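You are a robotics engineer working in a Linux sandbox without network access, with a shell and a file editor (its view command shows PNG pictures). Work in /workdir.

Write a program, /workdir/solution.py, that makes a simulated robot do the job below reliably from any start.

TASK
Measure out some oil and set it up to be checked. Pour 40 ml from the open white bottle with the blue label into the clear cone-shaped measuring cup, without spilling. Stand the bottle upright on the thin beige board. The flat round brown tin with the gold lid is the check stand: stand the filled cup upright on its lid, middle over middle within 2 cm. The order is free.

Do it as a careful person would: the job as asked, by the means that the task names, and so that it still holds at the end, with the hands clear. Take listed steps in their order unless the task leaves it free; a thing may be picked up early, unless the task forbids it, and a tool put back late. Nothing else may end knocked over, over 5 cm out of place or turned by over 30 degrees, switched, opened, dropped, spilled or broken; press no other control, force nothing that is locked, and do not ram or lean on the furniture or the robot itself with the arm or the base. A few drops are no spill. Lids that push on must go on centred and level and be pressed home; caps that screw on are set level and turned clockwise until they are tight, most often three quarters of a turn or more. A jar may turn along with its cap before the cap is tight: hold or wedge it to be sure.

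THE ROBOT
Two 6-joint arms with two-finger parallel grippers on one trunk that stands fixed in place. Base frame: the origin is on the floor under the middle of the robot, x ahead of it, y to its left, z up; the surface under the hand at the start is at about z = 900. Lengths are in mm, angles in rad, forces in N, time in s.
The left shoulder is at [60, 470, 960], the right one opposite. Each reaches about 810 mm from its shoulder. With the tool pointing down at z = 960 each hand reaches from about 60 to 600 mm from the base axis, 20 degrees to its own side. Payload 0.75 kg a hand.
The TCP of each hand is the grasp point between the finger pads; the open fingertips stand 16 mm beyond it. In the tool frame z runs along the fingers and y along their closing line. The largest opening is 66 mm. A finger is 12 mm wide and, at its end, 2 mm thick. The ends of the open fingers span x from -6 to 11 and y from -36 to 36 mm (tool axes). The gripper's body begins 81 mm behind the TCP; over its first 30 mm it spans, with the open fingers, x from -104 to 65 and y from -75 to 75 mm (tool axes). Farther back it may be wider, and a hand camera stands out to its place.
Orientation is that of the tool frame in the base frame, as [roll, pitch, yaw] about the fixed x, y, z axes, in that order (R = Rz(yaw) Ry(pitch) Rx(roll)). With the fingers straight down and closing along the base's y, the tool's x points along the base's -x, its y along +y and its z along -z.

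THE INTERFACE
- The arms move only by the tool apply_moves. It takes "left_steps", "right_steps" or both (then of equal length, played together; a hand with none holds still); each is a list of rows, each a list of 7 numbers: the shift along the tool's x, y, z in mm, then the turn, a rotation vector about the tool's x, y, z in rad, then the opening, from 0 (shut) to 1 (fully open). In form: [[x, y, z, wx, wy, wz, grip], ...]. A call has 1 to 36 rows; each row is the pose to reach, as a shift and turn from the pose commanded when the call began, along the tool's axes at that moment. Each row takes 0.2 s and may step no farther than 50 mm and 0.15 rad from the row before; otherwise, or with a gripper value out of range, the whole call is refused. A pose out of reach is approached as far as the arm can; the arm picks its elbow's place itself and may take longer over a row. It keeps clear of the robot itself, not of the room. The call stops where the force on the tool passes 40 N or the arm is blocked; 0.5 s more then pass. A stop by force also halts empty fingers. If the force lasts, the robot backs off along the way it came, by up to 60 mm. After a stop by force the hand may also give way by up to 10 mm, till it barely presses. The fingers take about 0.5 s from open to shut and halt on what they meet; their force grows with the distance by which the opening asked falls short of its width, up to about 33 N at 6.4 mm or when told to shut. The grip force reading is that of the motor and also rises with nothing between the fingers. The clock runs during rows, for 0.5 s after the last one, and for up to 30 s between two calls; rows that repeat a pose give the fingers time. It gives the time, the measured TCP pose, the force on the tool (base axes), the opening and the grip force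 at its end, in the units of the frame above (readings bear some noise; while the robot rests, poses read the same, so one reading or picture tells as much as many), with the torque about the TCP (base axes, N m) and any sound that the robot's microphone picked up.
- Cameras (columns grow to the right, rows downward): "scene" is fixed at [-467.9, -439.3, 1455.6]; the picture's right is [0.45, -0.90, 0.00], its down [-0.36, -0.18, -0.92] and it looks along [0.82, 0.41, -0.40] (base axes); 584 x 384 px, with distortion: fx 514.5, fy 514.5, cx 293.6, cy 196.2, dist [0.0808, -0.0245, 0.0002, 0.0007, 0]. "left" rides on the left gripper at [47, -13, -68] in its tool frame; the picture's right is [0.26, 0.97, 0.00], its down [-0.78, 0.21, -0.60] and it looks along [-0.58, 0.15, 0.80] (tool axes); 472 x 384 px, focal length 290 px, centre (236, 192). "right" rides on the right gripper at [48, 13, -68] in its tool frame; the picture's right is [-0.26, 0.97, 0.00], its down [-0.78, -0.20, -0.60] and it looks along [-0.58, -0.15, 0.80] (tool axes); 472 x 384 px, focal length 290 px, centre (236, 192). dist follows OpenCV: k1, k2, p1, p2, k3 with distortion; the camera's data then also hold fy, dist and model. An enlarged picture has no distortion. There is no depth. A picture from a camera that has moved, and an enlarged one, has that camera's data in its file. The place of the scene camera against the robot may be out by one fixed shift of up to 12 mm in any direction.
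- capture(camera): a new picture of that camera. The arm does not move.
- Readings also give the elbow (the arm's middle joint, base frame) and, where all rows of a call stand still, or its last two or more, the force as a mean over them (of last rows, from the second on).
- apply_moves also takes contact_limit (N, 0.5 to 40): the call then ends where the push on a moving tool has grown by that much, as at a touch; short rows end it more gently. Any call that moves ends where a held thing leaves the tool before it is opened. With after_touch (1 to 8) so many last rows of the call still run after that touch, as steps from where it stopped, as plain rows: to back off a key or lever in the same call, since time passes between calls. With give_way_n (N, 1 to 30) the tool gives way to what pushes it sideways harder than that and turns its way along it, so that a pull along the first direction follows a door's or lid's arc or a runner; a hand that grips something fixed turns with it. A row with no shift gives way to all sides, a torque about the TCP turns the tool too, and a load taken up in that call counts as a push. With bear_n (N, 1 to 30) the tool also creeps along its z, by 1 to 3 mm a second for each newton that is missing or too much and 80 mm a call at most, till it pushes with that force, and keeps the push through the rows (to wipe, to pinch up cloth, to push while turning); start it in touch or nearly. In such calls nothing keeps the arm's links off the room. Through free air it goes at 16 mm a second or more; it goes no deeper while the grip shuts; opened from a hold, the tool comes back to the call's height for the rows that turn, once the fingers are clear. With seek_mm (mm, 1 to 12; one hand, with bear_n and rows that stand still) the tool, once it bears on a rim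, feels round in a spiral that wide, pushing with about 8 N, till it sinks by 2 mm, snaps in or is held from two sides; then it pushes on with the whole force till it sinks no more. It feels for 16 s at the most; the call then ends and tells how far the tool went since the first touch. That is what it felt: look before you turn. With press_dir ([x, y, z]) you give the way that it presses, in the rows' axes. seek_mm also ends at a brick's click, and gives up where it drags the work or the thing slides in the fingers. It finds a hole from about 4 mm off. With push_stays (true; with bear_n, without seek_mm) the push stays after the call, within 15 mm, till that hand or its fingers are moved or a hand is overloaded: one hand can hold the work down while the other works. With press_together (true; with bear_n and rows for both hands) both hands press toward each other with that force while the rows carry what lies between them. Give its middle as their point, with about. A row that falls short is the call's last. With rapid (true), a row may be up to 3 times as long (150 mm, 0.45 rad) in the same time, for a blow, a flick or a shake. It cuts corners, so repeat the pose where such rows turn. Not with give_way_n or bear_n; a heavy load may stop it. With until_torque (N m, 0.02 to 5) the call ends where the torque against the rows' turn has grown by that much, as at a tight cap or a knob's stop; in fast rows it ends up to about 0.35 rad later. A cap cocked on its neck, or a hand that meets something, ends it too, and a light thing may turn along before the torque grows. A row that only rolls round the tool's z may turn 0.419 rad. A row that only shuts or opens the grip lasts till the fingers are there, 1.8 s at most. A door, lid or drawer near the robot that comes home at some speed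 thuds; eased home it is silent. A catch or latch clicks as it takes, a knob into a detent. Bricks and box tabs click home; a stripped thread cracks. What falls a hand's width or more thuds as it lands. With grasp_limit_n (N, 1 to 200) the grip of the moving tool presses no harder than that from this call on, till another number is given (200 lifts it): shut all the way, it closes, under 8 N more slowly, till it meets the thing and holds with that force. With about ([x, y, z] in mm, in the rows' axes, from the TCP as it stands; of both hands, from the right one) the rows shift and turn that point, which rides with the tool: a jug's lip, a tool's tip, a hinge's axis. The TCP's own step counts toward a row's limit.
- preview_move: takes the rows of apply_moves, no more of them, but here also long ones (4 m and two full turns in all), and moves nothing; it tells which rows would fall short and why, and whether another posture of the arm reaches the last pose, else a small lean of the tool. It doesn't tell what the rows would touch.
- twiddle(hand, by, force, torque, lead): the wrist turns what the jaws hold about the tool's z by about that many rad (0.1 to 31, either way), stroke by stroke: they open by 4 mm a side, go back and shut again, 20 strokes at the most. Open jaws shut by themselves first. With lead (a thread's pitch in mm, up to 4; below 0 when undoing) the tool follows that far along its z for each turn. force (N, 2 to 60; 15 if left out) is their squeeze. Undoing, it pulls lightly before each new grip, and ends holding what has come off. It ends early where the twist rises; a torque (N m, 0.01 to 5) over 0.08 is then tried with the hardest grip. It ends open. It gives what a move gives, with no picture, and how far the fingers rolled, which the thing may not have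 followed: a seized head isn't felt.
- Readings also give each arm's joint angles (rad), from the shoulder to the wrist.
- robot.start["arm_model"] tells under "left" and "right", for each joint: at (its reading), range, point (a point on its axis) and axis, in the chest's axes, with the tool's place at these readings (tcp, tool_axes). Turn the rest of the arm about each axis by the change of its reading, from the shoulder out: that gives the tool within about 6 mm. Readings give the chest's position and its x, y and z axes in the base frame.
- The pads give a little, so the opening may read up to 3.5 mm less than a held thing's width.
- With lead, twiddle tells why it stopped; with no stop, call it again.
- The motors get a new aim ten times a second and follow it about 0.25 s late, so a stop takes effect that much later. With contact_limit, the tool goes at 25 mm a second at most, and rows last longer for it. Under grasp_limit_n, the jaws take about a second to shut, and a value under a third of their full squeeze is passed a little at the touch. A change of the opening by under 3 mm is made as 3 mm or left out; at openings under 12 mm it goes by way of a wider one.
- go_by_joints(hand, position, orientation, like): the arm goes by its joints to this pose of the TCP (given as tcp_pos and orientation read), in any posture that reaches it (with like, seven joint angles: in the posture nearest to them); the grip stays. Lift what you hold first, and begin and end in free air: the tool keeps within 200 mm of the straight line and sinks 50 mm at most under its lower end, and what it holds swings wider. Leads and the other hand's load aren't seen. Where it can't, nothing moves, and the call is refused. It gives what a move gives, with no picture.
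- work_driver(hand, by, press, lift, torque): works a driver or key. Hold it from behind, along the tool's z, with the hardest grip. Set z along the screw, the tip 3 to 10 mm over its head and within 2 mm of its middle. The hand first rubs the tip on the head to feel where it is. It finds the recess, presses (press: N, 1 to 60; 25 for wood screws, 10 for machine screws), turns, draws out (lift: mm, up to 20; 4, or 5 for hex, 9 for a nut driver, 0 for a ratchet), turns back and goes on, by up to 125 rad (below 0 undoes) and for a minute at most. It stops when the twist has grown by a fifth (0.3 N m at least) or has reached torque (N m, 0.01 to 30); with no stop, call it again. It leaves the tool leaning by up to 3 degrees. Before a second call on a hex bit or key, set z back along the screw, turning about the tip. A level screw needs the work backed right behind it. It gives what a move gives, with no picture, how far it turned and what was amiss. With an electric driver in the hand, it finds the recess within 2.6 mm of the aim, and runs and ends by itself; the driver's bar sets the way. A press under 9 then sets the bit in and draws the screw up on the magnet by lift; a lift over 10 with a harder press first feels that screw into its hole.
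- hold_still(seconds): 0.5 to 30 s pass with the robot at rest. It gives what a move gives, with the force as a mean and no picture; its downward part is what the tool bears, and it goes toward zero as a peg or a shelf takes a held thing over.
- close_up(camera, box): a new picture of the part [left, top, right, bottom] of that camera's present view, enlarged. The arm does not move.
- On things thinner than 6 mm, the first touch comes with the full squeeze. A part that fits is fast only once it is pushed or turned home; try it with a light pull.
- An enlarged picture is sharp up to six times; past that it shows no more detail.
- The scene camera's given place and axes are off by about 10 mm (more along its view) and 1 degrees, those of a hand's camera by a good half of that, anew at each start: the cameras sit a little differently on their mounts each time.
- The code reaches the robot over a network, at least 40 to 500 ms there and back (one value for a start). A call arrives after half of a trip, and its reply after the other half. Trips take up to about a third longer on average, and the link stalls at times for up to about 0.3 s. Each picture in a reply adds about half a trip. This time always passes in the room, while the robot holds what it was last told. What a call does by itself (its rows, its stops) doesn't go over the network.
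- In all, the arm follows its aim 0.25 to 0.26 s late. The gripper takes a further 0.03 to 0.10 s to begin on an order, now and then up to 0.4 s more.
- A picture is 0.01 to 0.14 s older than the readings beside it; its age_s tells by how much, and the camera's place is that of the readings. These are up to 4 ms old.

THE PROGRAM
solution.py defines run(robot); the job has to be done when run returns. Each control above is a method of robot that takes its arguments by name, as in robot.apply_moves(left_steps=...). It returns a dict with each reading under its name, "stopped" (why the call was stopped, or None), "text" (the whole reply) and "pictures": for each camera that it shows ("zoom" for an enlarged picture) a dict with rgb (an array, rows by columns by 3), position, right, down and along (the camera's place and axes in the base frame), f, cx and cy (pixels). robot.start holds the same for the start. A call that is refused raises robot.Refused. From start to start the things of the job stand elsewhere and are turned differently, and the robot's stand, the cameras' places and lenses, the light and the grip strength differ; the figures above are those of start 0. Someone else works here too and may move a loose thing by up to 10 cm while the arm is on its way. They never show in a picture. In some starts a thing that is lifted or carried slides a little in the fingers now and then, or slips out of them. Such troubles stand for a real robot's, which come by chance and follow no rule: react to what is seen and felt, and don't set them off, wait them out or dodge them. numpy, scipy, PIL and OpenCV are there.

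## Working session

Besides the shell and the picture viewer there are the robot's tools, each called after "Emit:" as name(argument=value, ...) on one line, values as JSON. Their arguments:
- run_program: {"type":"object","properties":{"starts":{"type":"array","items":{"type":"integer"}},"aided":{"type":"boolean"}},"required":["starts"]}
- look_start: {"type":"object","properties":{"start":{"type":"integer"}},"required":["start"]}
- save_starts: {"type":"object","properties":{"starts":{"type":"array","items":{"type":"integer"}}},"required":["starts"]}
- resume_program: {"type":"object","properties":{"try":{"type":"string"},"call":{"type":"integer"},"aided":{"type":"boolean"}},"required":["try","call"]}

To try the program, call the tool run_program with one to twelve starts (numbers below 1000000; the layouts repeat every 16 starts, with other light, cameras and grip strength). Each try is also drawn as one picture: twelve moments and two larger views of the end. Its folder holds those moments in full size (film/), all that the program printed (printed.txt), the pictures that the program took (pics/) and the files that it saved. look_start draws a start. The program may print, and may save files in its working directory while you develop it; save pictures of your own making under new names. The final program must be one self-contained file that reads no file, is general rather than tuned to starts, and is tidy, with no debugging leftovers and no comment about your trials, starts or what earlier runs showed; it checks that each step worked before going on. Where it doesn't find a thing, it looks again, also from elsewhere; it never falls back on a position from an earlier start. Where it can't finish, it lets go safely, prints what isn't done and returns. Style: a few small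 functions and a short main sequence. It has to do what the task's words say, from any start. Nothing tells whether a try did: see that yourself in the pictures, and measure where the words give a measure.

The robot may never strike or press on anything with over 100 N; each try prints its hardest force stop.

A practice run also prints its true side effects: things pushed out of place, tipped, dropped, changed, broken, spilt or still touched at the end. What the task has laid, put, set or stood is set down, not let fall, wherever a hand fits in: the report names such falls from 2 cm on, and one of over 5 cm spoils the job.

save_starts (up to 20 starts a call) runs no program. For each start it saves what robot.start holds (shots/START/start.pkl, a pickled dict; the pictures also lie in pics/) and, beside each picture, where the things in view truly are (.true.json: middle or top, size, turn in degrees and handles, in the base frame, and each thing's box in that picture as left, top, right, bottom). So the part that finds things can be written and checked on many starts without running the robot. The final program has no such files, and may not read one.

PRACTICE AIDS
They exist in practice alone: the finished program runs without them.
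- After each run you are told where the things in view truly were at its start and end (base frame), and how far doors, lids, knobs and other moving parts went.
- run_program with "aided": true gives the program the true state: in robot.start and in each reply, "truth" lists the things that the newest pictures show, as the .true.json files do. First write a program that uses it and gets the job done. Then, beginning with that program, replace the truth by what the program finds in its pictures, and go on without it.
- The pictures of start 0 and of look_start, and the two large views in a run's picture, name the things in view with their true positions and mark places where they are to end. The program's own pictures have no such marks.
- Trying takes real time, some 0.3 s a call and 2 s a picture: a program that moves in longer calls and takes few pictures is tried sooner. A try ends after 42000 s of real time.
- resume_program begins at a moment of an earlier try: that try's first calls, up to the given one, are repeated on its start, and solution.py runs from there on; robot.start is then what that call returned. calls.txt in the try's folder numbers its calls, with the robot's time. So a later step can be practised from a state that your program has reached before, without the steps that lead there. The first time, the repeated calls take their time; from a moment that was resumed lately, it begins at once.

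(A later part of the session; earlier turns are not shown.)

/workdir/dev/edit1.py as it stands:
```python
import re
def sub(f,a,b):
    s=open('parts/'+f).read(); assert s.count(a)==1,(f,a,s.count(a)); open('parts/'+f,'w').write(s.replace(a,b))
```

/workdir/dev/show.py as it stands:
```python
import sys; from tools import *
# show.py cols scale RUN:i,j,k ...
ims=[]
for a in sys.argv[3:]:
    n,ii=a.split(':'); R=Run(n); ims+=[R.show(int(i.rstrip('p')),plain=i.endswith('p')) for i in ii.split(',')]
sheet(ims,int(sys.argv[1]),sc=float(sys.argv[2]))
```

```bash
cd /workdir; cat dev/parts/30_cup.py dev/parts/40_hand.py; cat dev/spy.py
```

```text
# ---------------------------------------------------------------- the clear cup and its oil

CUP = Shape("cup", None, None, middle=38, size=115, step=None, strong=None, sure=0.6)
TICKS = np.array([11.8, 21.9, 31.6, 40.6, 49.3, 57.6, 65.6])  # heights of 25, 50 ... 175 ml
RIM = 75.0


def cup_radius(z):
    return 27.7 + 0.0707 * z


def cup_marks():
    """Points on the ticks and then between them; the same for the three number tags."""
    angles, heights = np.r_[grid([-0.61, -0.44, -0.26], TICKS), grid([-0.09], TICKS[1::2])].T
    ticks = [polar(cup_radius(heights + above), angles, heights + above) for above in (0, 4.4)]
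    along, heights, side = grid([3, 6, 9, 12], TICKS[1::2], [-1, 1]).T
    tags = [np.c_[cup_radius(heights) + 0.4, along, heights + side * away] for away in (0.8, 7)]
    return np.vstack(ticks), np.vstack(tags)


def cup_outline(eye, inward):
    """Points along the cup's two sides and then round its foot, this far inside its outline."""
    first, last = facing(eye, 30)
    z = np.linspace(6, 72, 12)
    sides = [polar(cup_radius(z) - inward, angle[..., None], z) for angle in (first, last)]
    return np.concatenate([*sides, arc(cup_radius(0) - inward, inward / 2, first + 0.3, last - 0.3, 15)], axis=-2)


def cup_cues(view, scale):
    """Maps of thin dark lines, of print and of wider dark bands, each from 0 to 1."""
    def cue(image, kind, size, strong):
        return np.minimum(cv2.morphologyEx(image, kind, disk(size)) / strong, 1)

    return (cue(view.light, cv2.MORPH_BLACKHAT, max(2.6 * scale, 5), 0.2),
            cue(view.light, cv2.MORPH_GRADIENT, max(2 * scale, 3), 0.5),
            cue(cv2.GaussianBlur(view.light, (0, 0), 0.6 * scale), cv2.MORPH_BLACKHAT, 8 * scale, 0.08))


def climb(score, starts, spread):
    """Improve each start by ever smaller trial steps. Returns the best one and its score."""
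    draw = np.random.default_rng(0).normal
    for shrink in 0.75 ** np.arange(10):
        trials = starts[:, None] + shrink * np.r_[[0 * spread[0]], draw(size=(120, len(spread))) @ spread]
        scores = score(trials.reshape(-1, len(spread))).reshape(len(starts), -1)
        starts = trials[np.arange(len(starts)), scores.argmax(axis=1)]
    return starts[scores.max(axis=1).argmax()], scores.max()


def match_cup(view, near, reach, yaws=np.radians(np.arange(0, 360, 10))):
    """The pose that best explains ticks, tags and sides within reach of a point, and how well it does (about 1 if clearly)."""
    middle = CUP.middle * UP
    ray = near + middle - view.eye
    across = polar(1, heading(ray) + np.pi / 2)
    lines, lettering, bands = cup_cues(view, view.scale(near + middle))
    ticks, tags = cup_marks()

    def marks(at, axes):
        return (view.excess(lines, at[:, None] + (ticks - middle) @ axes)
                + view.excess(lettering, at[:, None] + (tags - middle) @ axes))

    def glass(at, axes):
        outside, band, inside = (view.project(at[:, None] + (cup_outline(view.eye - at, inward) - middle) @ axes)
                                 for inward in (-3, 2.2, 8))
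        dark = view.sample(bands, band) - (view.sample(bands, outside) + view.sample(bands, inside)) / 2
        shade = (view.sample(view.light, outside) - view.sample(view.light, inside)) / 0.09
        return np.nan_to_num(dark[:, :24]).mean(axis=1) + np.nan_to_num(2 * shade / (1 + shade ** 4) ** 0.75 / 1.2).mean(axis=1)

    def score(x):
        lean = turn(x[:, 3:] * FLAT).swapaxes(1, 2)
        doubt = ((x[:, 2] - near[2] - CUP.middle) / 9) ** 2 + (length(x[:, 3:5]) / 0.04) ** 2
        return marks(x[:, :3], turn(-x[:, 3:] * UP) @ lean) + glass(x[:, :3], lean) - 0.02 * doubt

    far, wide = steps(reach, 1.4), steps(reach, 2.5)
    spots = near + middle + grid(far, wide, [0]) @ turn(-heading(ray) * UP)
    scores = np.tile(glass(spots, np.eye(3)), (len(yaws), 1))
    likely = np.argsort(-scores[0])[:1500]
    scores[:, likely] += [marks(spots[likely], turn(-yaw * UP)) for yaw in yaws]
    cube = scores.reshape(len(yaws), len(far), len(wide))
    peaks = np.flatnonzero(cube == maximum_filter(cube, 5))
    which, where = np.divmod(peaks[np.argsort(-scores.flat[peaks])[:24]], len(spots))
    spread = np.diag([0, 0, 0, 0.015, 0.015, 0.07])
    spread[:3, :3] = 0.035 * ray, 1.5 * across, np.cross(unit(ray), across)
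    x, best = climb(score, np.c_[spots[where], np.outer(yaws[which], UP)], spread)
    axes = turn(x[3:] * FLAT) @ turn(x[3:] * UP)
    return Pose(x[:3] - axes @ middle, axes), best / 2.4


def fit_rim(view, cup):
    """The cup's pose, put right by the thin bright line of its rim if that is clear. It tells the distance best."""
    top = along(cup, RIM)
    ridge = np.minimum(cv2.morphologyEx(view.light, cv2.MORPH_TOPHAT, disk(2.5 * view.scale(top))) / 0.05, 1)
    rings = np.vstack([arc(32 + out, 0, 0, 6.2, 63) for out in (0, 0, -2.5, 2.5)])
    ray = unit(top - view.eye)
    across = unit(np.cross(ray, UP))

    def placed(x):
        axes = turn(x[..., 3:] @ [across, np.cross(UP, across)]) @ cup.axes
        return top + x[..., :3] @ [ray, across, np.cross(ray, across)], axes

    def score(x):
        at, axes = placed(x)
        doubt = length(x / [20, 3, 5, 0.06, 0.03]) ** 2
        return view.excess(ridge, at[:, None] + rings @ axes.swapaxes(1, 2)) - 0.012 * doubt

    tries = grid(steps(35, 7), steps(4, 1), steps(8, 1), steps(0.09, 0.03), [0])
    x, best = climb(score, tries[np.argsort(-score(tries))[:8]], np.diag([3, 0.5, 0.5, 0.012, 0.012]))
    at, axes = placed(x)
    return Pose(at - RIM * axes[:, 2], axes) if best > 0.17 else cup


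def read_oil(view, cup):
    """The oil's volume in ml. Seen from above, its level looks 1.1 mm higher than against the ticks."""
    channels, gap = [view.yellow] * 4 + [view.red], 1.8 * view.scale(cup.foot)
    tries = grid(steps(6, 2), steps(7.5, 1.5), steps(15, 15), np.arange(1.5, 36, 1))
    feet = cup.foot + tries[:, :3] @ [*view.axes[:2], unit(cup.foot - view.eye)]
    scores = view.contrast(channels, drawn(view, oil_outline, Pose(feet, cup.axes), tries[:, 3:]), gap, 0.15)
    if scores.max() < 0.25:
        return 0.0
    cup, level = Pose(feet[scores.argmax()], cup.axes), tries[scores.argmax(), 3]
    x, _ = fit_edges(view, channels, lambda x: drawn(view, oil_outline, nudged(cup, x, OIL.middle), level + x[6]),
                     np.array([8, 8, 8, 0.03, 0.03, 0.01, 3]), 0.1, 1.5 * gap)
    return float(np.interp(level + x[6], np.r_[OIL_FLOOR, TICKS + 1.1], 25 * np.arange(8)))


def cup_detail(view, cup, margin):
    """The fine dark lines in and round the cup, drawn at 0.7 mm to the pixel."""
    across, down = steps(30 + margin, 0.7), steps(42 + margin, 0.7)
    pixels = view.project(along(cup, CUP.middle) + grid(across, down) @ view.axes[:2]).reshape(len(across), -1, 2)
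    patch = cv2.GaussianBlur(np.nan_to_num(view.sample(view.light, pixels), nan=4.5), (0, 0), 0.8)
    return np.clip(cv2.medianBlur(patch, 5) - patch, -0.1, 0.1)


def cup_shift(view, earlier, cup):
    """How far across the picture the cup has gone since an earlier view."""
    likeness = cv2.matchTemplate(cup_detail(view, cup, 35), cup_detail(earlier, cup, 0), cv2.TM_CCOEFF_NORMED)
    return 0.7 * (np.array(cv2.minMaxLoc(likeness)[3][::-1]) - len(likeness) // 2) @ view.axes[:2]


# ---------------------------------------------------------------- the hands
# A place is [x, y, z, pitch, roll]: the fingers always point away from the shoulder, which keeps the wrist calm.

# Outline of an open finger (tool frame): along one edge to the tip, across the tip, back along the other edge.
FINGER = np.array([[17.8, 48.5, -20], [10.6, 32.8, 16], [0.4, 32.7, 16], [-11.7, 35.7, -20]])


def aim(azimuth, pitch, roll=0.0):
    """Tool axes with the fingers along azimuth and pitched down, then rolled about them."""
    z, y = polar(np.cos(pitch), azimuth, -np.sin(pitch)), polar(1, azimuth + np.pi / 2)
    return np.column_stack([np.cross(y, z), y, z]) @ turn(roll * UP)


def camera_pose(picture):
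    u, _, v = np.linalg.svd([picture["right"], picture["down"], picture["along"]])
    return np.array(picture["position"], float), u @ v


class Hand:
    def __init__(self, robot, side):
        self.robot, self.side, self.grip, self.skew = robot, side, 1.0, np.eye(3)
        start = robot.start
        self.shoulder = np.array(start["chest position"]) + start["arm_model"][side]["point"][1]
        self.read(start)
        self.told = self.place
        self.load = self.other = None
        self.whole = start["pictures"][side]
        eye, axes = camera_pose(self.whole)
        self.given_mount = self.mount = (eye - self.pos) @ self.rot, axes @ self.rot
        rgb = self.whole["rgb"] + 5.0
        self.balance = np.median(rgb.mean(axis=2, keepdims=True) / rgb, axis=(0, 1))
        self.calibrate(self.whole)

    def read(self, reply):
        self.pos = np.array(reply[self.side + "_tcp_pos"], float)
        self.read_rot = Rotation.from_euler("xyz", reply[self.side + "_orientation"]).as_matrix()
        self.opening, self.joints = reply[self.side + "_opening"], np.array(reply[self.side + "_joint angles"])

    @property
    def rot(self):
        """The tool's axes: as read, put right by what the camera has seen of upright things."""
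        roll = turn(self.place_with(self.read_rot)[4] * UP)
        return self.read_rot @ roll.T @ self.skew @ roll

    @property
    def place(self):
        return self.place_with(self.rot)

    def place_with(self, rot):
        level = aim(self.azimuth(self.pos), 0).T @ rot
        return np.r_[self.pos, np.arctan2(level[0, 2], level[2, 2]), np.arctan2(level[1, 0], level[1, 1])]

    def level(self, pose):
        """Take a thing that has been seen standing as the vertical. Returns its pose, put right."""
        right = np.cross(pose.axes[:, 2], UP)
        self.skew = self.skew @ turn(right @ self.rot)
        return Pose(self.pos + turn(right) @ (pose.foot - self.pos), turn(right) @ pose.axes)

    def azimuth(self, point):
        return heading(point[:3] - self.shoulder)

    def radius(self, point):
        return length((point[:3] - self.shoulder) * FLAT)

    def axes(self, place):
        return aim(self.azimuth(place), *place[3:])

    def play(self, way, tries=3, **options):
        """Command these places, one a row. With the elbow nearly straight, mere friction can make a stop by force."""
        axes = self.axes(self.told)
        rows = [[*((place - self.told)[:3] @ axes), *Rotation.from_matrix(axes.T @ self.axes(place)).as_rotvec(),
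                 self.grip] for place in way]
        reply = self.robot.apply_moves(**{self.side + "_steps": np.array(rows).tolist()}, **options)
        self.read(reply)
        if "force" in (reply["stopped"] or "") and self.joints[3] < 1 and tries > 1:
            self.told = self.place_with(self.read_rot)
            self.play(line(self.told, way[-1], min(len(way) + 3, 36))[1:], tries - 1, **options)
        elif not self.arrived(reply, way[-1]):
            if self.load or length((way[-1] - self.place) * [1, 1, 1, 100, 100]) > 30:
                self.swing(way[-1])

    def swing(self, place):
        """Go by the joints, which also takes the wrist through its dead point."""
        orientation = Rotation.from_matrix(self.axes(place)).as_euler("xyz")
        self.arrived(self.robot.go_by_joints(hand=self.side, position=place[:3].tolist(), orientation=orientation.tolist(),
                                             like=(self.joints * [1, 1, 1, 1, 0, 1, 0]).tolist()), place)

    def arrived(self, reply, place):
        """Take in a move's reply. Tells whether the arm could follow to the place."""
        self.read(reply)
        followed = not reply["stopped"] and "out of reach" not in reply["text"]
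        self.told = place if followed else self.place_with(self.read_rot)
        if self.load and abs(self.opening - self.load.width) > 6:
            name, self.load = self.load.grasp.shape.name, None
            raise Trouble(f"the {name} has slipped out of the fingers")
        if reply["stopped"]:
            raise Trouble(f"the {self.side} arm {reply['stopped']}")
        return followed

    def shift(self, change, speed=30.0):
        """Change the commanded place along a straight line; speed is in mm a row."""
        goal = self.told + change
        turns = Rotation.from_matrix([self.axes(place) for place in line(self.told, goal, 20)])
        angle = 20 * (turns[:-1].inv() * turns[1:]).magnitude().max()
        rows = int(np.ceil(max(length(change[:3]) / speed, angle / min(speed / 200, 0.13), 1)))
        for part in np.array_split(line(self.told, goal, rows)[1:], 1 + rows // 37):
            self.play(part)

    def go(self, place, speed=30.0, within=6.0):
        """Move, and make up for what the soft joints leave undone; a miss to the side counts threefold."""
        for _ in range(6):
            self.shift(place - self.place, speed)
            if length((place[:3] - self.pos) @ aim(self.azimuth(place), 0) * [1, 3, 1]) < within:
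                return
        if length(place[:3] - self.pos) > within + 25:
            raise Trouble(f"the {self.side} hand does not get to its place")

    def rest(self):
        self.swing(np.r_[self.shoulder[:2] + [250, 0], BENCH + 280, 1.2, 0])

    def squeeze(self, force):
        """Shut the fingers with this force; with none, open them."""
        self.grip = float(not force)
        self.play([self.told], grasp_limit_n=force or 200)

    def backed(self, place, distance):
        """The place this far back on a gentle slope, or as far as the arm folds."""
        distance = np.clip(self.radius(place) - 205, 0, distance)
        return place + np.r_[polar(-distance, self.azimuth(place), distance / 4), 0, 0]

    def placing(self, point, goal, pitch, roll=0.0):
        """The place at which this point of the tool's frame comes to the goal."""
        place = np.r_[goal, pitch, roll]
        for _ in range(3):
            place[:3] = goal - self.axes(place) @ point
        return place

    def view_of(self, picture):
        """The picture as a View, with the camera's mount as the fingers showed it."""
        eye, axes = camera_pose(picture)
        self.read_rot = axes.T @ self.given_mount[1]
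        self.pos = eye - self.read_rot @ self.given_mount[0]
        hidden = [self.pos + polygon @ self.rot.T for polygon in self.fingers if self.grip == 1]
        return View(picture, self.pos + self.rot @ self.mount[0], self.mount[1] @ self.rot.T, hidden, self.balance)

    def look(self, at=None, across=None):
        """A new view; with a point and a size in mm, an enlarged one of that part."""
        if at is None:
            return self.view_of(self.robot.capture(camera=self.side)["pictures"][self.side])
        whole = self.whole
        q = self.mount[1] @ ((at - self.pos) @ self.rot - self.mount[0])
        size = np.array(whole["rgb"].shape[1::-1], float)
        half = size / 2 * np.clip(across * whole["f"] / max(q[2], 1) / size[1], 0.2, 1)
        middle = np.clip([whole["cx"], whole["cy"]] + whole["f"] * q[:2] / max(q[2], 1), half, size - half)
        box = [int(round(v)) for v in (*(middle - half), *(middle + half))]
        return self.view_of(self.robot.close_up(camera=self.side, box=box)["pictures"]["zoom"])

    def vantage(self, point, away, height):
        """The place from which the camera, this far away and this high, sees a spot just under the fingertips."""
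        reach, way = self.radius(point), self.azimuth(point)
        radius = np.clip(reach - away, 120, 455)
        pitch = min(np.arctan2(height, reach - radius) + 0.37, np.pi / 2)
        return self.placing(self.mount[0] * [1, 0, 1], self.shoulder * FLAT + polar(radius, way, BENCH + height), pitch)

    def calibrate(self, picture):
        """Find how the camera really sits on the gripper, from the outline of the open fingers."""
        eye, axes = self.given_mount
        view = View(picture, eye, axes)
        edges = [line(a, b, n) for finger in (FINGER[::-1], FINGER * [1, -1, 1])
                 for a, b, n in zip(finger, finger[1:], (12, 5, 12))]
        shifts = grid(steps(18, 2), steps(14, 2), steps(15, 5))
        eye_shift = shifts[view.contrast([view.light] * 6, [edge - shifts[:, None] for edge in edges], 4, 0.5).argmax()]
        x, _ = fit_edges(view, [view.light] * 6,
                         lambda x: [(edge - eye - eye_shift - x[:3]) @ turn(x[3:]) + eye for edge in edges],
                         np.array([5, 5, 5, 0.006, 0.006, 0.006]), 0.4, 10)
        self.mount = eye + eye_shift + x[:3], axes @ turn(x[3:]).T
        whole = np.vstack([1.9 * FINGER[0] - 0.9 * FINGER[1], FINGER[1:3], 2.2 * FINGER[3] - 1.2 * FINGER[2], [-20, 70, -50]])
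        self.fingers = [whole, whole * [1, -1, 1]]


# ---- development only: record everything
import pickle as _pk, sys as _sys, traceback as _tb, time as _time
_NAMES = {'bottle': 'oil bottle', 'cup': 'measuring cup', 'neck': 'oil bottle', 'board': 'batch board', 'tin': 'wax tin'}
def _stack():
    f, out = _sys._getframe(1), []
    while f:
        n = f.f_code.co_name
        if n == 'run': break
        if n not in ('f', 'w', 'play', 'shift', 'look', '_stack', '<genexpr>', 'resight', 'attempt', '__init__', 'guesses', 'read'): out.append(n)
        f = f.f_back
    return '/'.join(out[::-1])
class Spy:
    def __init__(s, robot):
        s.r, s.start, s.Refused, s.log = robot, robot.start, robot.Refused, []
        s.log.append(dict(call='start', tag='', kw={}, r=robot.start))
        s.truth = {t['name']: t for t in robot.start.get('truth', [])}
        s.t = 0
    def __getattr__(s, n):
        def f(**kw):
            r = getattr(s.r, n)(**kw)
            s.log.append(dict(call=n, tag=_stack(), kw=kw, r={k: v for k, v in r.items() if k != 'text' or r['stopped'] or n == 'go_by_joints' or 'out of reach' in v}))
            s.truth.update({t['name']: t for t in r.get('truth', [])}); s.t = r.get('t', s.t)
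            return r
        return f
    def save(s):
        _pk.dump(s.log, open('log.pkl', 'wb'))
    def foot(s, n):
        t = s.truth.get(_NAMES[n])
        return np.array([*t['centre'][:2], t['foot_top_z'][0]]) if t else np.full(3, np.nan)
_job = run
def run(robot):
    np.set_printoptions(precision=1, suppress=True, linewidth=170)
    spy = Spy(robot); G = globals()
    out = open('detail.txt', 'w')
    def print(*a, file=out): __builtins__['print'](*a, file=file) if isinstance(__builtins__, dict) else __builtins__.print(*a, file=file)
    G['print'] = lambda *a: (print(len(spy.log) - 1, *a), print(len(spy.log) - 1, *a, file=_sys.stdout))
    def wrap(name, show):
        g = G[name]
        def w(*a, **k):
            r = g(*a, **k); show(r, *a, **k); return r
        G[name] = w
    def note(shape, r):
        spy.log[-1].setdefault('fits', []).append((shape, tuple(r[0]), r[1]))
        print(f'{len(spy.log)-1:3d} {spy.t:6.1f}', spy.log[-1]['tag'], shape, f'{r[1]:.2f}', r[0].foot, 'err', r[0].foot - spy.foot(shape), f'tilt {np.degrees(np.arccos(min(r[0].axes[2, 2], 1))):.1f}')
    wrap('match', lambda r, view, shape, *a, **k: shape is NECK or note(shape.name, r))
    wrap('match_neck', lambda r, *a, **k: note('neck', r))
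    wrap('fit_rim', lambda r, view, cup: note('cup', (r, float(r is not cup))))
    wrap('match_cup', lambda r, *a, **k: note('cup', r))
    def oil(r, view, cup):
        spy.log[-1]['oil'] = (r, tuple(cup), tuple(cup))
        m = [e for e in spy.log if 'right_joint angles' in e['r']][-1]['r']
        print(f'{len(spy.log)-1:3d} {spy.t:6.1f} oil {r:.1f}', cup.foot, 'q7 %.1f' % np.degrees(m['right_joint angles'][-1]))
    wrap('read_oil', oil)
    def om(r, watcher, shape, base, seat, gap=0):
        print(f'{len(spy.log)-1:3d} {spy.t:6.1f} MISS', shape.name, r[:2], 'true', (spy.foot(base.name) - spy.foot(shape.name))[:2], f'gap {gap:.0f}')
    wrap('off_middle', om)
    def oc(r, hand, view, cup, place, reach):
        spy.log[-1]['miss'] = r
        print(f'{len(spy.log)-1:3d} {spy.t:6.1f} COURSE', r[:3], 'roll %.1f' % np.degrees(hand.place[4]))
    wrap('off_course', oc)
    _arr = Hand.arrived
    def w(self, reply, place):
        try: return _arr(self, reply, place)
        finally:
            spy.log[-1]['told'] = self.told.copy()
            if 'out of reach' in reply['text']: G['print']('SHORT', spy.log[-1]['tag'], [l[:130] for l in reply['text'].splitlines() if 'out of reach' in l])
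    Hand.arrived = w
    _view = Hand.view_of
    def w(self, picture):
        spy.log[-1]['skew'] = self.skew.copy(); return _view(self, picture)
    Hand.view_of = w
    try:
        _job(spy)
    except Exception:
        _tb.print_exc(file=_sys.stdout)
    finally:
        spy.save(); out.close()
```

```bash
cd /workdir/dev; python -c "
from edit1 import sub
sub('50_job.py','< -0.17:','< -0.24:')
"; cp -r parts parts_034; ./build.sh dev/spy.py; python -m py_compile ../solution.py && echo ok
```

```text
ok
```

Emit:
run_program(starts=[73,74,76,78,79,91], aided=true)

```text
start 73: the program ran to its end; ended at 327 s after 274 calls; force stops 0; side effects: none; picture: runs/034_start73/film.png
truly, at the start (base frame, mm): oil bottle middle [470.0, -131.0, 979.0], turned -100.0 degrees; measuring cup middle [404.0, 16.0, 938.0], turned 45.0 degrees; batch board middle [448.0, -392.0, 903.0], turned 124.0 degrees; wax tin middle [444.0, 168.0, 914.0], turned 31.0 degrees; drill bit middle [445.0, -800.0, 1119.0], turned to 0.0 degrees (shut 0.0, open 360.0); drill head middle [443.0, -800.0, 1306.0], slid to -0.0 (shut 0.0, open 192.0); second cup bit middle [446.0, 809.0, 1102.0], turned to 0.0 degrees (shut 0.0, open 360.0); second boring head middle [444.0, 809.0, 1290.0], slid to -0.0 (shut 0.0, open 192.0); second depth wheel middle [400.0, 809.0, 1398.0], turned to 180.0 degrees (shut 0.0, open 180.0)
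truly, at the end (base frame, mm): oil bottle middle [447.0, -383.0, 985.0], turned -128.0 degrees; measuring cup middle [442.0, 162.0, 966.0], turned 60.0 degrees; batch board middle [448.0, -392.0, 903.0], turned 124.0 degrees; wax tin middle [444.0, 168.0, 914.0], turned 31.0 degrees; lid middle [350.0, -130.0, 908.0], turned -90.0 degrees; door panel middle [694.0, 328.0, 963.0], turned -90.0 degrees; door panel middle [694.0, 331.0, 945.0], turned -91.0 degrees; door panel middle [695.0, 337.0, 927.0], turned -89.0 degrees; door panel middle [695.0, 340.0, 909.0], turned -90.0 degrees; bored door panel middle [690.0, -65.0, 909.0], turned -89.0 degrees
truly, parts that move: drill bit turns from 0 (shut) to 360 (open) degrees: 0 at the start, 0 to 0 on the way, 0 at the end; drill head slides from 0 (shut) to 192 (open) mm: -0 at the start, -0 to -0 on the way, -0 at the end; second cup bit turns from 0 (shut) to 360 (open) degrees: 0 at the start, 0 to 0 on the way, 0 at the end; second boring head slides from 0 (shut) to 192 (open) mm: -0 at the start, -0 to -0 on the way, -0 at the end; second depth wheel turns from 0 (shut) to 180 (open) degrees: 180 at the start, 180 to 180 on the way, 180 at the end; hinge arm turns from 0 (shut) to 100 (open) degrees: -0 at the start, -0 to -0 on the way, -0 at the end; hinge arm turns from 0 (shut) to 100 (open) degrees: -0 at the start, -0 to -0 on the way, -0 at the end; hinge arm turns from 0 (shut) to 100 (open) degrees: -0 at the start, -0 to -0 on the way, -0 at the end
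185 The cup holds 40 ml.
215 The bottle stands on the board, 8 mm from its middle.
274 The cup stands on the tin, 6 mm from its middle.

start 74: the program ran to its end; ended at 269 s after 257 calls; force stops 0; side effects: none; picture: runs/034_start74/film.png
truly, at the start (base frame, mm): oil bottle middle [516.0, -141.0, 979.0], turned -49.0 degrees; measuring cup middle [451.0, -30.0, 938.0], turned 138.0 degrees; batch board middle [439.0, -374.0, 903.0], turned -167.0 degrees; wax tin middle [405.0, 119.0, 914.0], turned 173.0 degrees; lid middle [350.0, -130.0, 908.0], turned -90.0 degrees; second boring head middle [444.0, 809.0, 1290.0], slid to -0.0 (shut 0.0, open 192.0); hinge arm middle [597.0, -329.0, 940.0], turned to -0.0 degrees (shut 0.0, open 100.0); hinge arm middle [597.0, -411.0, 940.0], turned to -0.0 degrees (shut 0.0, open 100.0)
truly, at the end (base frame, mm): oil bottle middle [437.0, -371.0, 985.0], turned -75.0 degrees; measuring cup middle [406.0, 122.0, 966.0], turned 145.0 degrees; batch board middle [439.0, -374.0, 903.0], turned -167.0 degrees; wax tin middle [405.0, 119.0, 914.0], turned 173.0 degrees; lid middle [350.0, -130.0, 908.0], turned -90.0 degrees; door panel middle [694.0, 328.0, 963.0], turned -90.0 degrees; door panel middle [694.0, 331.0, 945.0], turned -91.0 degrees; door panel middle [695.0, 337.0, 927.0], turned -89.0 degrees; hinge arm middle [597.0, -329.0, 940.0], turned to -0.0 degrees (shut 0.0, open 100.0); door panel middle [695.0, 340.0, 909.0], turned -90.0 degrees
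truly, parts that move: second boring head slides from 0 (shut) to 192 (open) mm: -0 at the start, -0 to -0 on the way, -0 at the end; hinge arm turns from 0 (shut) to 100 (open) degrees: -0 at the start, -0 to -0 on the way, -0 at the end; hinge arm turns from 0 (shut) to 100 (open) degrees: -0 at the start, -0 to -0 on the way, -0 at the end; hinge arm turns from 0 (shut) to 100 (open) degrees: -0 at the start, -0 to -0 on the way, -0 at the end; hinge arm turns from 0 (shut) to 100 (open) degrees: -0 at the start, -0 to -0 on the way, -0 at the end; hinge arm turns from 0 (shut) to 100 (open) degrees: -0 at the start, -0 to -0 on the way, -0 at the end; hinge arm turns from 0 (shut) to 100 (open) degrees: -0 at the start, -0 to -0 on the way, -0 at the end; air valve lever turns from 0 (shut) to 90 (open) degrees: 90 at the start, 90 to 90 on the way, 90 at the end
174 The cup holds 40 ml.
200 The bottle stands on the board, 1 mm from its middle.
257 The cup stands on the tin, 3 mm from its middle.

start 76: the program ran to its end; ended at 304 s after 290 calls; force stops 0; side effects: none; picture: runs/034_start76/film.png
truly, at the start (base frame, mm): oil bottle middle [408.0, -151.0, 979.0], turned 15.0 degrees; measuring cup middle [438.0, 68.0, 938.0], turned -122.0 degrees; batch board middle [409.0, -374.0, 903.0], turned -116.0 degrees; wax tin middle [316.0, 42.0, 914.0], turned 91.0 degrees; lid middle [300.0, -130.0, 908.0], turned -90.0 degrees; second boring head middle [394.0, 809.0, 1290.0], slid to -0.0 (shut 0.0, open 192.0); hinge arm middle [547.0, -329.0, 940.0], turned to -0.0 degrees (shut 0.0, open 100.0); cup hinge middle [565.0, -328.0, 910.0], turned -88.0 degrees; hinge arm middle [547.0, -411.0, 940.0], turned to -0.0 degrees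 (shut 0.0, open 100.0); door panel middle [644.0, 328.0, 963.0], turned -90.0 degrees; hinge arm middle [625.0, -329.0, 940.0], turned to -0.0 degrees (shut 0.0, open 100.0); door panel middle [644.0, 331.0, 945.0], turned -91.0 degrees; cup hinge middle [565.0, -412.0, 910.0], turned -93.0 degrees; door panel middle [645.0, 337.0, 927.0], turned -89.0 degrees
truly, at the end (base frame, mm): oil bottle middle [412.0, -373.0, 985.0], turned -12.0 degrees; measuring cup middle [321.0, 44.0, 966.0], turned -133.0 degrees; batch board middle [409.0, -374.0, 903.0], turned -116.0 degrees; wax tin middle [316.0, 42.0, 914.0], turned 91.0 degrees; lid middle [300.0, -130.0, 908.0], turned -90.0 degrees; hinge arm middle [547.0, -329.0, 940.0], turned to -0.0 degrees (shut 0.0, open 100.0)
truly, parts that move: second boring head slides from 0 (shut) to 192 (open) mm: -0 at the start, -0 to -0 on the way, -0 at the end; hinge arm turns from 0 (shut) to 100 (open) degrees: -0 at the start, -0 to -0 on the way, -0 at the end; hinge arm turns from 0 (shut) to 100 (open) degrees: -0 at the start, -0 to -0 on the way, -0 at the end; hinge arm turns from 0 (shut) to 100 (open) degrees: -0 at the start, -0 to -0 on the way, -0 at the end; drill bit turns from 0 (shut) to 360 (open) degrees: 0 at the start, 0 to 0 on the way, 0 at the end; drill head slides from 0 (shut) to 192 (open) mm: -0 at the start, -0 to -0 on the way, -0 at the end; hinge arm turns from 0 (shut) to 100 (open) degrees: -0 at the start, -0 to -0 on the way, -0 at the end; third depth wheel turns from 0 (shut) to 180 (open) degrees: 180 at the start, 180 to 180 on the way, 180 at the end
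180 The cup holds 39 ml.
232 The bottle stands on the board, 5 mm from its middle.
290 The cup stands on the tin, 5 mm from its middle.

start 78: the program ran to its end; ended at 276 s after 276 calls; force stops 0; side effects: none; picture: runs/034_start78/film.png
truly, at the start (base frame, mm): oil bottle middle [467.0, -180.0, 979.0], turned 122.0 degrees; measuring cup middle [448.0, -17.0, 938.0], turned 164.0 degrees; batch board middle [438.0, -296.0, 903.0], turned -179.0 degrees; wax tin middle [336.0, 191.0, 914.0], turned -123.0 degrees; lid middle [300.0, -30.0, 908.0], turned -90.0 degrees; hinge arm middle [547.0, -229.0, 940.0], turned to -0.0 degrees (shut 0.0, open 100.0); hinge arm middle [547.0, -311.0, 940.0], turned to -0.0 degrees (shut 0.0, open 100.0); cup hinge middle [565.0, -228.0, 910.0], turned -88.0 degrees; cup hinge middle [565.0, -312.0, 910.0], turned -93.0 degrees; door panel middle [644.0, 428.0, 963.0], turned -90.0 degrees; hinge arm middle [625.0, -229.0, 940.0], turned to -0.0 degrees (shut 0.0, open 100.0); door panel middle [644.0, 431.0, 945.0], turned -91.0 degrees; door panel middle [645.0, 437.0, 927.0], turned -89.0 degrees; hinge arm middle [625.0, -312.0, 940.0], turned to -0.0 degrees (shut 0.0, open 100.0); door panel middle [645.0, 440.0, 909.0], turned -90.0 degrees; cup hinge middle [643.0, -228.0, 910.0], turned -86.0 degrees
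truly, at the end (base frame, mm): oil bottle middle [437.0, -296.0, 985.0], turned 110.0 degrees; measuring cup middle [337.0, 195.0, 966.0], turned 169.0 degrees; batch board middle [438.0, -296.0, 903.0], turned -179.0 degrees; wax tin middle [336.0, 191.0, 914.0], turned -123.0 degrees; lid middle [300.0, -30.0, 908.0], turned -90.0 degrees; hinge arm middle [547.0, -229.0, 940.0], turned to -0.0 degrees (shut 0.0, open 100.0); door panel middle [644.0, 428.0, 963.0], turned -90.0 degrees
truly, parts that move: hinge arm turns from 0 (shut) to 100 (open) degrees: -0 at the start, -0 to -0 on the way, -0 at the end; hinge arm turns from 0 (shut) to 100 (open) degrees: -0 at the start, -0 to -0 on the way, -0 at the end; hinge arm turns from 0 (shut) to 100 (open) degrees: -0 at the start, -0 to -0 on the way, -0 at the end; hinge arm turns from 0 (shut) to 100 (open) degrees: -0 at the start, -0 to -0 on the way, -0 at the end; hinge arm turns from 0 (shut) to 100 (open) degrees: -0 at the start, -0 to -0 on the way, -0 at the end; hinge arm turns from 0 (shut) to 100 (open) degrees: -0 at the start, -0 to -0 on the way, -0 at the end; air valve lever turns from 0 (shut) to 90 (open) degrees: 90 at the start, 90 to 90 on the way, 90 at the end; emergency stop button slides from 0 (shut) to 12 (open) mm: 0 at the start, 0 to 0 on the way, 0 at the end
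169 The cup holds 39 ml.
222 The bottle stands on the board, 3 mm from its middle.
276 The cup stands on the tin, 3 mm from its middle.

start 79: the program ran to its end; ended at 327 s after 316 calls; force stops 0; side effects: none; picture: runs/034_start79/film.png
truly, at the start (base frame, mm): oil bottle middle [437.0, -101.0, 979.0], turned 148.0 degrees; measuring cup middle [429.0, 28.0, 938.0], turned -165.0 degrees; batch board middle [331.0, -383.0, 903.0], turned -113.0 degrees; wax tin middle [440.0, 239.0, 914.0], turned -141.0 degrees; lid middle [300.0, -80.0, 908.0], turned -90.0 degrees; hinge arm middle [547.0, -279.0, 940.0], turned to -0.0 degrees (shut 0.0, open 100.0); door panel middle [644.0, 378.0, 963.0], turned -90.0 degrees; door panel middle [644.0, 381.0, 945.0], turned -91.0 degrees; door panel middle [645.0, 387.0, 927.0], turned -89.0 degrees; cup hinge middle [565.0, -278.0, 910.0], turned -88.0 degrees; hinge arm middle [547.0, -361.0, 940.0], turned to -0.0 degrees (shut 0.0, open 100.0); door panel middle [645.0, 390.0, 909.0], turned -90.0 degrees
truly, at the end (base frame, mm): oil bottle middle [328.0, -385.0, 985.0], turned 114.0 degrees; measuring cup middle [435.0, 235.0, 966.0], turned -147.0 degrees; batch board middle [331.0, -383.0, 903.0], turned -113.0 degrees; wax tin middle [440.0, 239.0, 914.0], turned -141.0 degrees; lid middle [300.0, -80.0, 908.0], turned -90.0 degrees; door panel middle [644.0, 378.0, 963.0], turned -90.0 degrees; door panel middle [644.0, 381.0, 945.0], turned -91.0 degrees; door panel middle [645.0, 387.0, 927.0], turned -89.0 degrees; bored door panel middle [640.0, -15.0, 909.0], turned -89.0 degrees; door panel middle [645.0, 390.0, 909.0], turned -90.0 degrees; hinge arm middle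 [547.0, -279.0, 940.0], turned to -0.0 degrees (shut 0.0, open 100.0); counter reset button middle [804.0, 300.0, 1175.0], slid to -0.0 (shut 0.0, open 5.0); first head switch middle [799.0, 225.0, 1085.0], turned to 90.0 degrees (shut 0.0, open 90.0); motor stop button middle [804.0, 300.0, 1085.0], slid to -0.0 (shut 0.0, open 5.0)
truly, parts that move: hinge arm turns from 0 (shut) to 100 (open) degrees: -0 at the start, -0 to -0 on the way, -0 at the end; hinge arm turns from 0 (shut) to 100 (open) degrees: -0 at the start, -0 to -0 on the way, -0 at the end; hinge arm turns from 0 (shut) to 100 (open) degrees: -0 at the start, -0 to -0 on the way, -0 at the end; hinge arm turns from 0 (shut) to 100 (open) degrees: -0 at the start, -0 to -0 on the way, -0 at the end; hinge arm turns from 0 (shut) to 100 (open) degrees: -0 at the start, -0 to -0 on the way, -0 at the end; pressure knob turns from 0 (shut) to 180 (open) degrees: 120 at the start, 120 to 120 on the way, 120 at the end; hinge arm turns from 0 (shut) to 100 (open) degrees: -0 at the start, -0 to -0 on the way, -0 at the end; first head switch turns from 0 (shut) to 90 (open) degrees: 90 at the start, 90 to 90 on the way, 90 at the end
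177 The cup holds 39 ml.
182 Trouble: the bottle has slipped.
257 The bottle stands on the board, 4 mm from its middle.
316 The cup stands on the tin, 7 mm from its middle.

start 91: the program ran to its end; ended at 264 s after 257 calls; force stops 0; side effects: none; picture: runs/034_start91/film.png
truly, at the start (base frame, mm): oil bottle middle [455.0, 6.0, 979.0], turned -14.0 degrees; measuring cup middle [520.0, 96.0, 938.0], turned 14.0 degrees; batch board middle [370.0, -225.0, 903.0], turned -5.0 degrees; wax tin middle [368.0, 137.0, 914.0], turned 31.0 degrees; lid middle [350.0, 20.0, 908.0], turned -90.0 degrees; hinge arm middle [597.0, -179.0, 940.0], turned to -0.0 degrees (shut 0.0, open 100.0); hinge arm middle [597.0, -261.0, 940.0], turned to -0.0 degrees (shut 0.0, open 100.0); cup hinge middle [615.0, -178.0, 910.0], turned -88.0 degrees
truly, at the end (base frame, mm): oil bottle middle [367.0, -226.0, 985.0], turned -36.0 degrees; measuring cup middle [371.0, 134.0, 966.0], turned 6.0 degrees; batch board middle [370.0, -225.0, 903.0], turned -5.0 degrees; wax tin middle [368.0, 137.0, 914.0], turned 31.0 degrees; lid middle [350.0, 20.0, 908.0], turned -90.0 degrees; hinge arm middle [597.0, -179.0, 940.0], turned to -0.0 degrees (shut 0.0, open 100.0); hinge arm middle [597.0, -261.0, 940.0], turned to -0.0 degrees (shut 0.0, open 100.0); cup hinge middle [615.0, -178.0, 910.0], turned -88.0 degrees
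truly, parts that move: hinge arm turns from 0 (shut) to 100 (open) degrees: -0 at the start, -0 to -0 on the way, -0 at the end; hinge arm turns from 0 (shut) to 100 (open) degrees: -0 at the start, -0 to -0 on the way, -0 at the end; drill head slides from 0 (shut) to 192 (open) mm: -0 at the start, -0 to -0 on the way, -0 at the end; hinge arm turns from 0 (shut) to 100 (open) degrees: -0 at the start, -0 to -0 on the way, -0 at the end; hinge arm turns from 0 (shut) to 100 (open) degrees: -0 at the start, -0 to -0 on the way, -0 at the end; hinge arm turns from 0 (shut) to 100 (open) degrees: -0 at the start, -0 to -0 on the way, -0 at the end; hinge arm turns from 0 (shut) to 100 (open) degrees: -0 at the start, -0 to -0 on the way, -0 at the end; air valve lever turns from 0 (shut) to 90 (open) degrees: 90 at the start, 90 to 90 on the way, 90 at the end
178 The cup holds 39 ml.
203 SHORT stand_bottle/stand/release/go ["right hand out of reach, approached as far as the arm can: row 4 (row 4: the arm can't take that pose from this posture; short by "]
205 The bottle stands on the board, 3 mm from its middle.
257 The cup stands on the tin, 4 mm from its middle.
```

```bash
cd /workdir/dev; cat det.sh; ./det.sh 034_start79 55 200 | grep -v "oil \|COURSE\|neck" | cut -c1-170 | head -50
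```

```text
#!/bin/bash
# det.sh RUN from to
awk -v a=$2 -v b=$3 '$1>=a && $1<=b && !/ oil 0.0 /' /workdir/runs/$1/detail.txt | sed -E 's/measure_out\//M\//; s/stand_bottle\//B\//; s/stand_cup\//C\//; s/\/sight//; s/ +/ /g; s/^ ?([0-9]+) [0-9.]+ /\1 /; s/\[ /[/g'
177 The cup holds 39 ml.
182 B/stand/check_hold bottle 0.58 [328.3 -393.5 971.6] err [9.3 -0.5 6.6] tilt 7.6
182 Trouble: the bottle has slipped.
```

View /workdir/runs/034_start79/film.png

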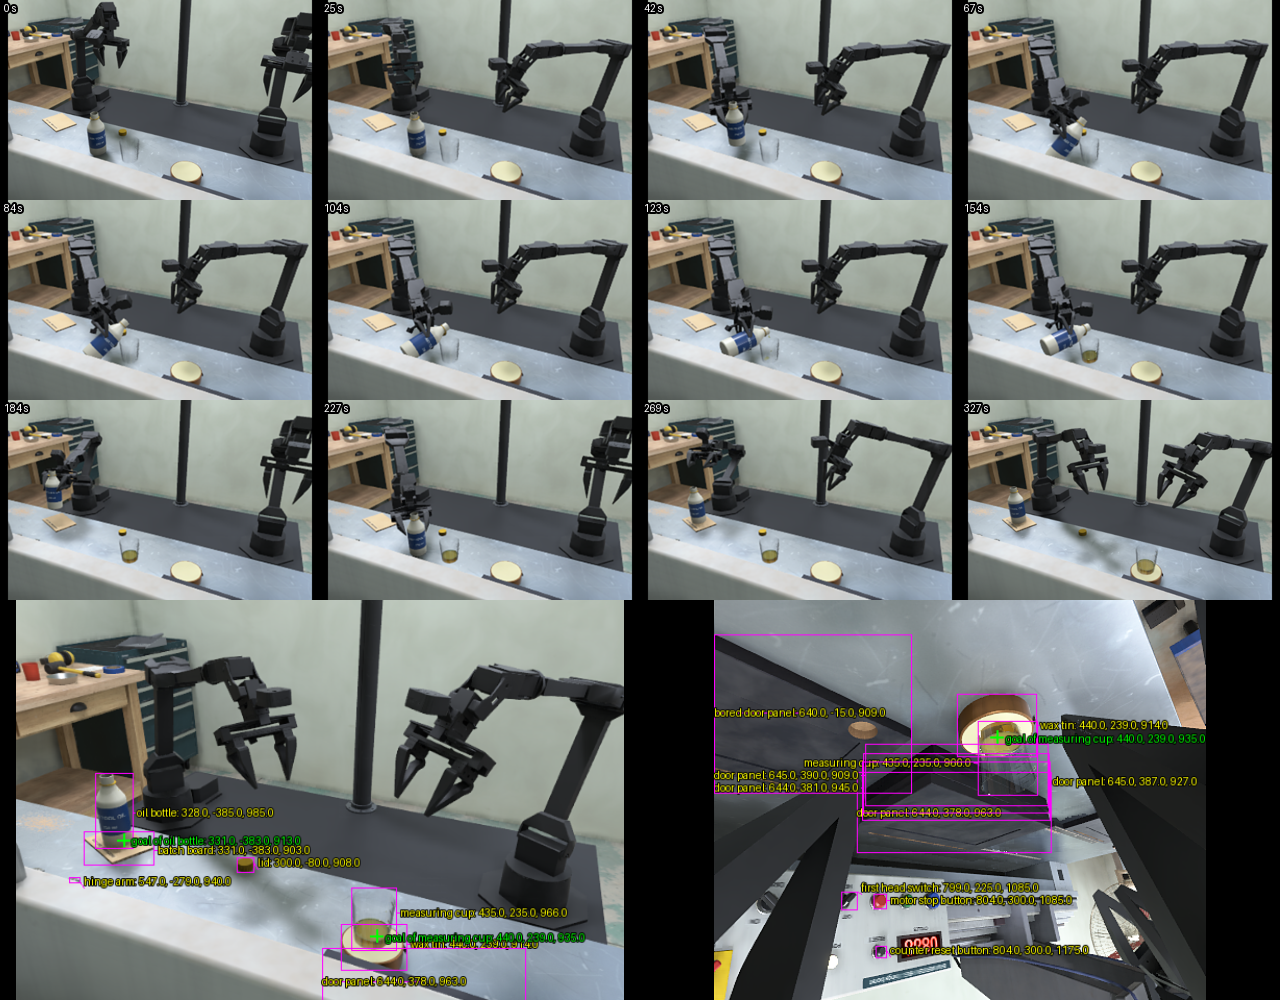

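```bash
cd /workdir/dev; for r in 034_start79 033_start72 034_start73 034_start76; do echo $r; ./det.sh $r 0 400 | grep "check_hold" | cut -c1-170; done; cat holds.py | head -40
```

```text
034_start79
32 M/take/check_hold bottle 0.84 [440.3 -98. 943.2] err [1.3 2. 3.2] tilt 1.8
47 M/pour/check_hold bottle 0.76 [539.6 -81.1 964.7] err [3.6 4.9 4.7] tilt 4.8
182 B/stand/check_hold bottle 0.58 [328.3 -393.5 971.6] err [9.3 -0.5 6.6] tilt 7.6
231 B/take/check_hold bottle 0.82 [441.4 -96.9 943.6] err [0.4 2.1 3.6] tilt 1.4
235 B/stand/check_hold bottle 0.74 [327.8 -385.3 983.6] err [3.8 -0.3 3.6] tilt 3.1
281 C/take/check_hold cup 0.60 [426.3 23. 933.5] err [-3.7 -3. -5.5] tilt 1.3
286 C/stand/check_hold cup 0.57 [447.7 244.7 1003.9] err [-1.3 -2.3 -2.1] tilt 0.5
033_start72
37 M/take/check_hold bottle 0.74 [407.1 -98.4 932.4] err [9.1 -1.4 -6.6] tilt 1.2
52 M/pour/check_hold bottle 0.69 [519.2 -130.3 956.1] err [14.2 3.7 -3.9] tilt 6.4
166 B/stand/check_hold bottle 0.58 [394.9 -366. 978.5] err [14.9 1. -3.5] tilt 6.9
216 B/take/check_hold bottle 0.76 [410.9 -92.3 933.3] err [8.9 -0.3 -6.7] tilt 0.6
220 B/stand/check_hold bottle 0.82 [395.7 -361.8 979.9] err [6.7 -0.8 -7.1] tilt 0.6
287 C/take/check_hold cup 0.79 [421.5 -11.1 933.4] err [-6.5 -3.1 3.4] tilt 1.3
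291 C/stand/check_hold cup 0.85 [318.7 120.7 1005.8] err [-5.3 -2.3 2.8] tilt 1.8
034_start73
38 M/take/check_hold bottle 0.65 [467.8 -120.6 936.4] err [-0.2 8.4 -3.6] tilt 1.2
53 M/pour/check_hold bottle 0.62 [511.7 -87.1 957. ] err [-0.3 7.9 -4. ] tilt 0.6
188 B/stand/check_hold bottle 0.60 [436.1 -399.3 981.4] err [3.1 4.7 -4.6] tilt 1.2
239 C/take/check_hold cup 0.81 [407.8 24.5 936.9] err [2.8 9.5 -4.1] tilt 0.2
243 C/stand/check_hold cup 0.81 [444.6 174.3 1008.7] err [-0.4 7.3 -3.3] tilt 0.5
034_start76
37 M/take/check_hold bottle 0.67 [419.3 -154.7 937.6] err [8.3 -2.7 -2.4] tilt 2.0
52 M/pour/check_hold bottle 0.66 [543.7 -44.5 963.7] err [8.7 -1.5 -1.3] tilt 2.2
185 B/stand/check_hold bottle 0.69 [411. -397.8 978.5] err [5. -5.8 -5.5] tilt 1.1
256 C/take/check_hold cup 0.58 [437.7 68.8 943.7] err [-3.3 0.8 3.7] tilt 0.8
260 C/stand/check_hold cup 0.66 [317.4 39.8 1003.5] err [-1.6 -1.2 1.5] tilt 0.9
import sys; from tools import *
np.set_printoptions(precision=0)
# truth of held things at each check_hold
for n in sys.argv[1:]:
    R=Run(n); out=[]
    for i,e in enumerate(R.log):
        if e['call'] in('capture','close_up') and ('check_hold' in e['tag']) and e.get('fits'):
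            pic,v,T=R.at(i); name,pose,s=e['fits'][0]; t=T[NAMES[name]]; h=R.hand; p=Pose(*pose)
            A=aim(h.azimuth(h.pos),0)[:,[2,1,0]]*[1,1,-1]
            out.append(f"{i} {name} s{s:.2f} tilt {t['tilt']} seen {np.degrees(np.arccos(p.axes[2,2])):.0f} op {h.opening} tcp-foot seen {(h.pos-p.foot)@A} true z {h.pos[2]-t['centre'][2]+(37.5 if name=='cup' else 79):.0f}")
    print(n); print('\n'.join('  '+o for o in out))
```

```bash
cd /workdir/runs; grep -h "check_hold cup" 02[7-9]_*/detail.txt 03*_*/detail.txt | awk '{print $5}' | sort -n | tr '\n' ' '; echo; grep -h "check_hold bottle" 02[7-9]_*/detail.txt 03*_*/detail.txt | awk '{print $5}' | sort -n | tr '\n' ' '; echo; grep "check_hold cup" 02[7-9]_*/detail.txt 03*_*/detail.txt | awk '$6<0.62 || $5<0.62' | sed -E 's/ +/ /g' | cut -c1-150 | head -20; cd ../dev; python show.py 4 0.8 034_start79:281,286 034_start76:256,260
```

```text
0.38 0.47 0.54 0.56 0.57 0.58 0.60 0.61 0.64 0.66 0.66 0.66 0.66 0.66 0.67 0.67 0.68 0.69 0.70 0.70 0.71 0.71 0.72 0.72 0.73 0.74 0.75 0.75 0.75 0.75 0.76 0.77 0.78 0.78 0.78 0.78 0.79 0.79 0.79 0.79 0.79 0.79 0.81 0.81 0.81 0.81 0.81 0.81 0.81 0.82 0.82 0.83 0.84 0.84 0.84 0.85 0.85 0.85 0.85 0.86 0.86 0.87 0.87 0.87 0.87 0.88 0.88 0.88 0.88 0.88 0.90 0.90 0.91 0.91 0.91 0.91 0.93 0.93 0.94 0.94 
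0.56 0.58 0.58 0.58 0.58 0.58 0.60 0.60 0.60 0.62 0.62 0.62 0.63 0.64 0.64 0.64 0.65 0.65 0.65 0.65 0.66 0.66 0.67 0.67 0.67 0.67 0.68 0.68 0.69 0.69 0.69 0.69 0.69 0.69 0.69 0.69 0.69 0.70 0.70 0.71 0.71 0.72 0.72 0.72 0.72 0.72 0.72 0.72 0.72 0.72 0.73 0.74 0.74 0.74 0.74 0.74 0.74 0.74 0.75 0.76 0.76 0.76 0.76 0.76 0.77 0.77 0.77 0.77 0.77 0.77 0.78 0.78 0.78 0.79 0.79 0.79 0.79 0.79 0.80 0.80 0.80 0.80 0.80 0.81 0.81 0.81 0.82 0.82 0.82 0.82 0.82 0.82 0.82 0.83 0.83 0.83 0.83 0.84 0.84 0.84 0.84 0.85 0.85 0.87 0.87 0.87 0.87 0.88 0.88 0.89 0.89 0.89 0.89 0.89 0.91 0.94 
027_start54/detail.txt:234 209.8 stand_cup/take/check_hold cup 0.47 [296.5 -14.6 931.3] err [ 3.5 5.4 10.3] tilt 1.7
027_start54/detail.txt:239 218.5 stand_cup/stand/check_hold cup 0.38 [ 366.3 221.5 1014.9] err [-0.7 5.5 16.9] tilt 1.8
027_start55/detail.txt:234 247.7 stand_cup/take/check_hold cup 0.54 [435.6 -98.8 927.5] err [6.6 3.2 9.5] tilt 3.0
031_start62/detail.txt:271 236.1 stand_cup/stand_cup/take/check_hold cup 0.61 [446. -17.1 947.4] err [-4. 1.9 3.4] tilt 0.2
031_start62/detail.txt:276 244.0 stand_cup/stand_cup/stand/check_hold cup 0.56 [ 328.2 187.5 1002.4] err [-6.8 2.5 3.4] tilt 4.9
034_start76/detail.txt:256 268.0 stand_cup/take/check_hold cup 0.58 [437.7 68.8 943.7] err [-3.3 0.8 3.7] tilt 0.8
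034_start79/detail.txt:281 288.6 stand_cup/take/check_hold cup 0.60 [426.3 23. 933.5] err [-3.7 -3. -5.5] tilt 1.3
034_start79/detail.txt:286 297.0 stand_cup/stand/check_hold cup 0.57 [ 447.7 244.7 1003.9] err [-1.3 -2.3 -2.1] tilt 0.5
```

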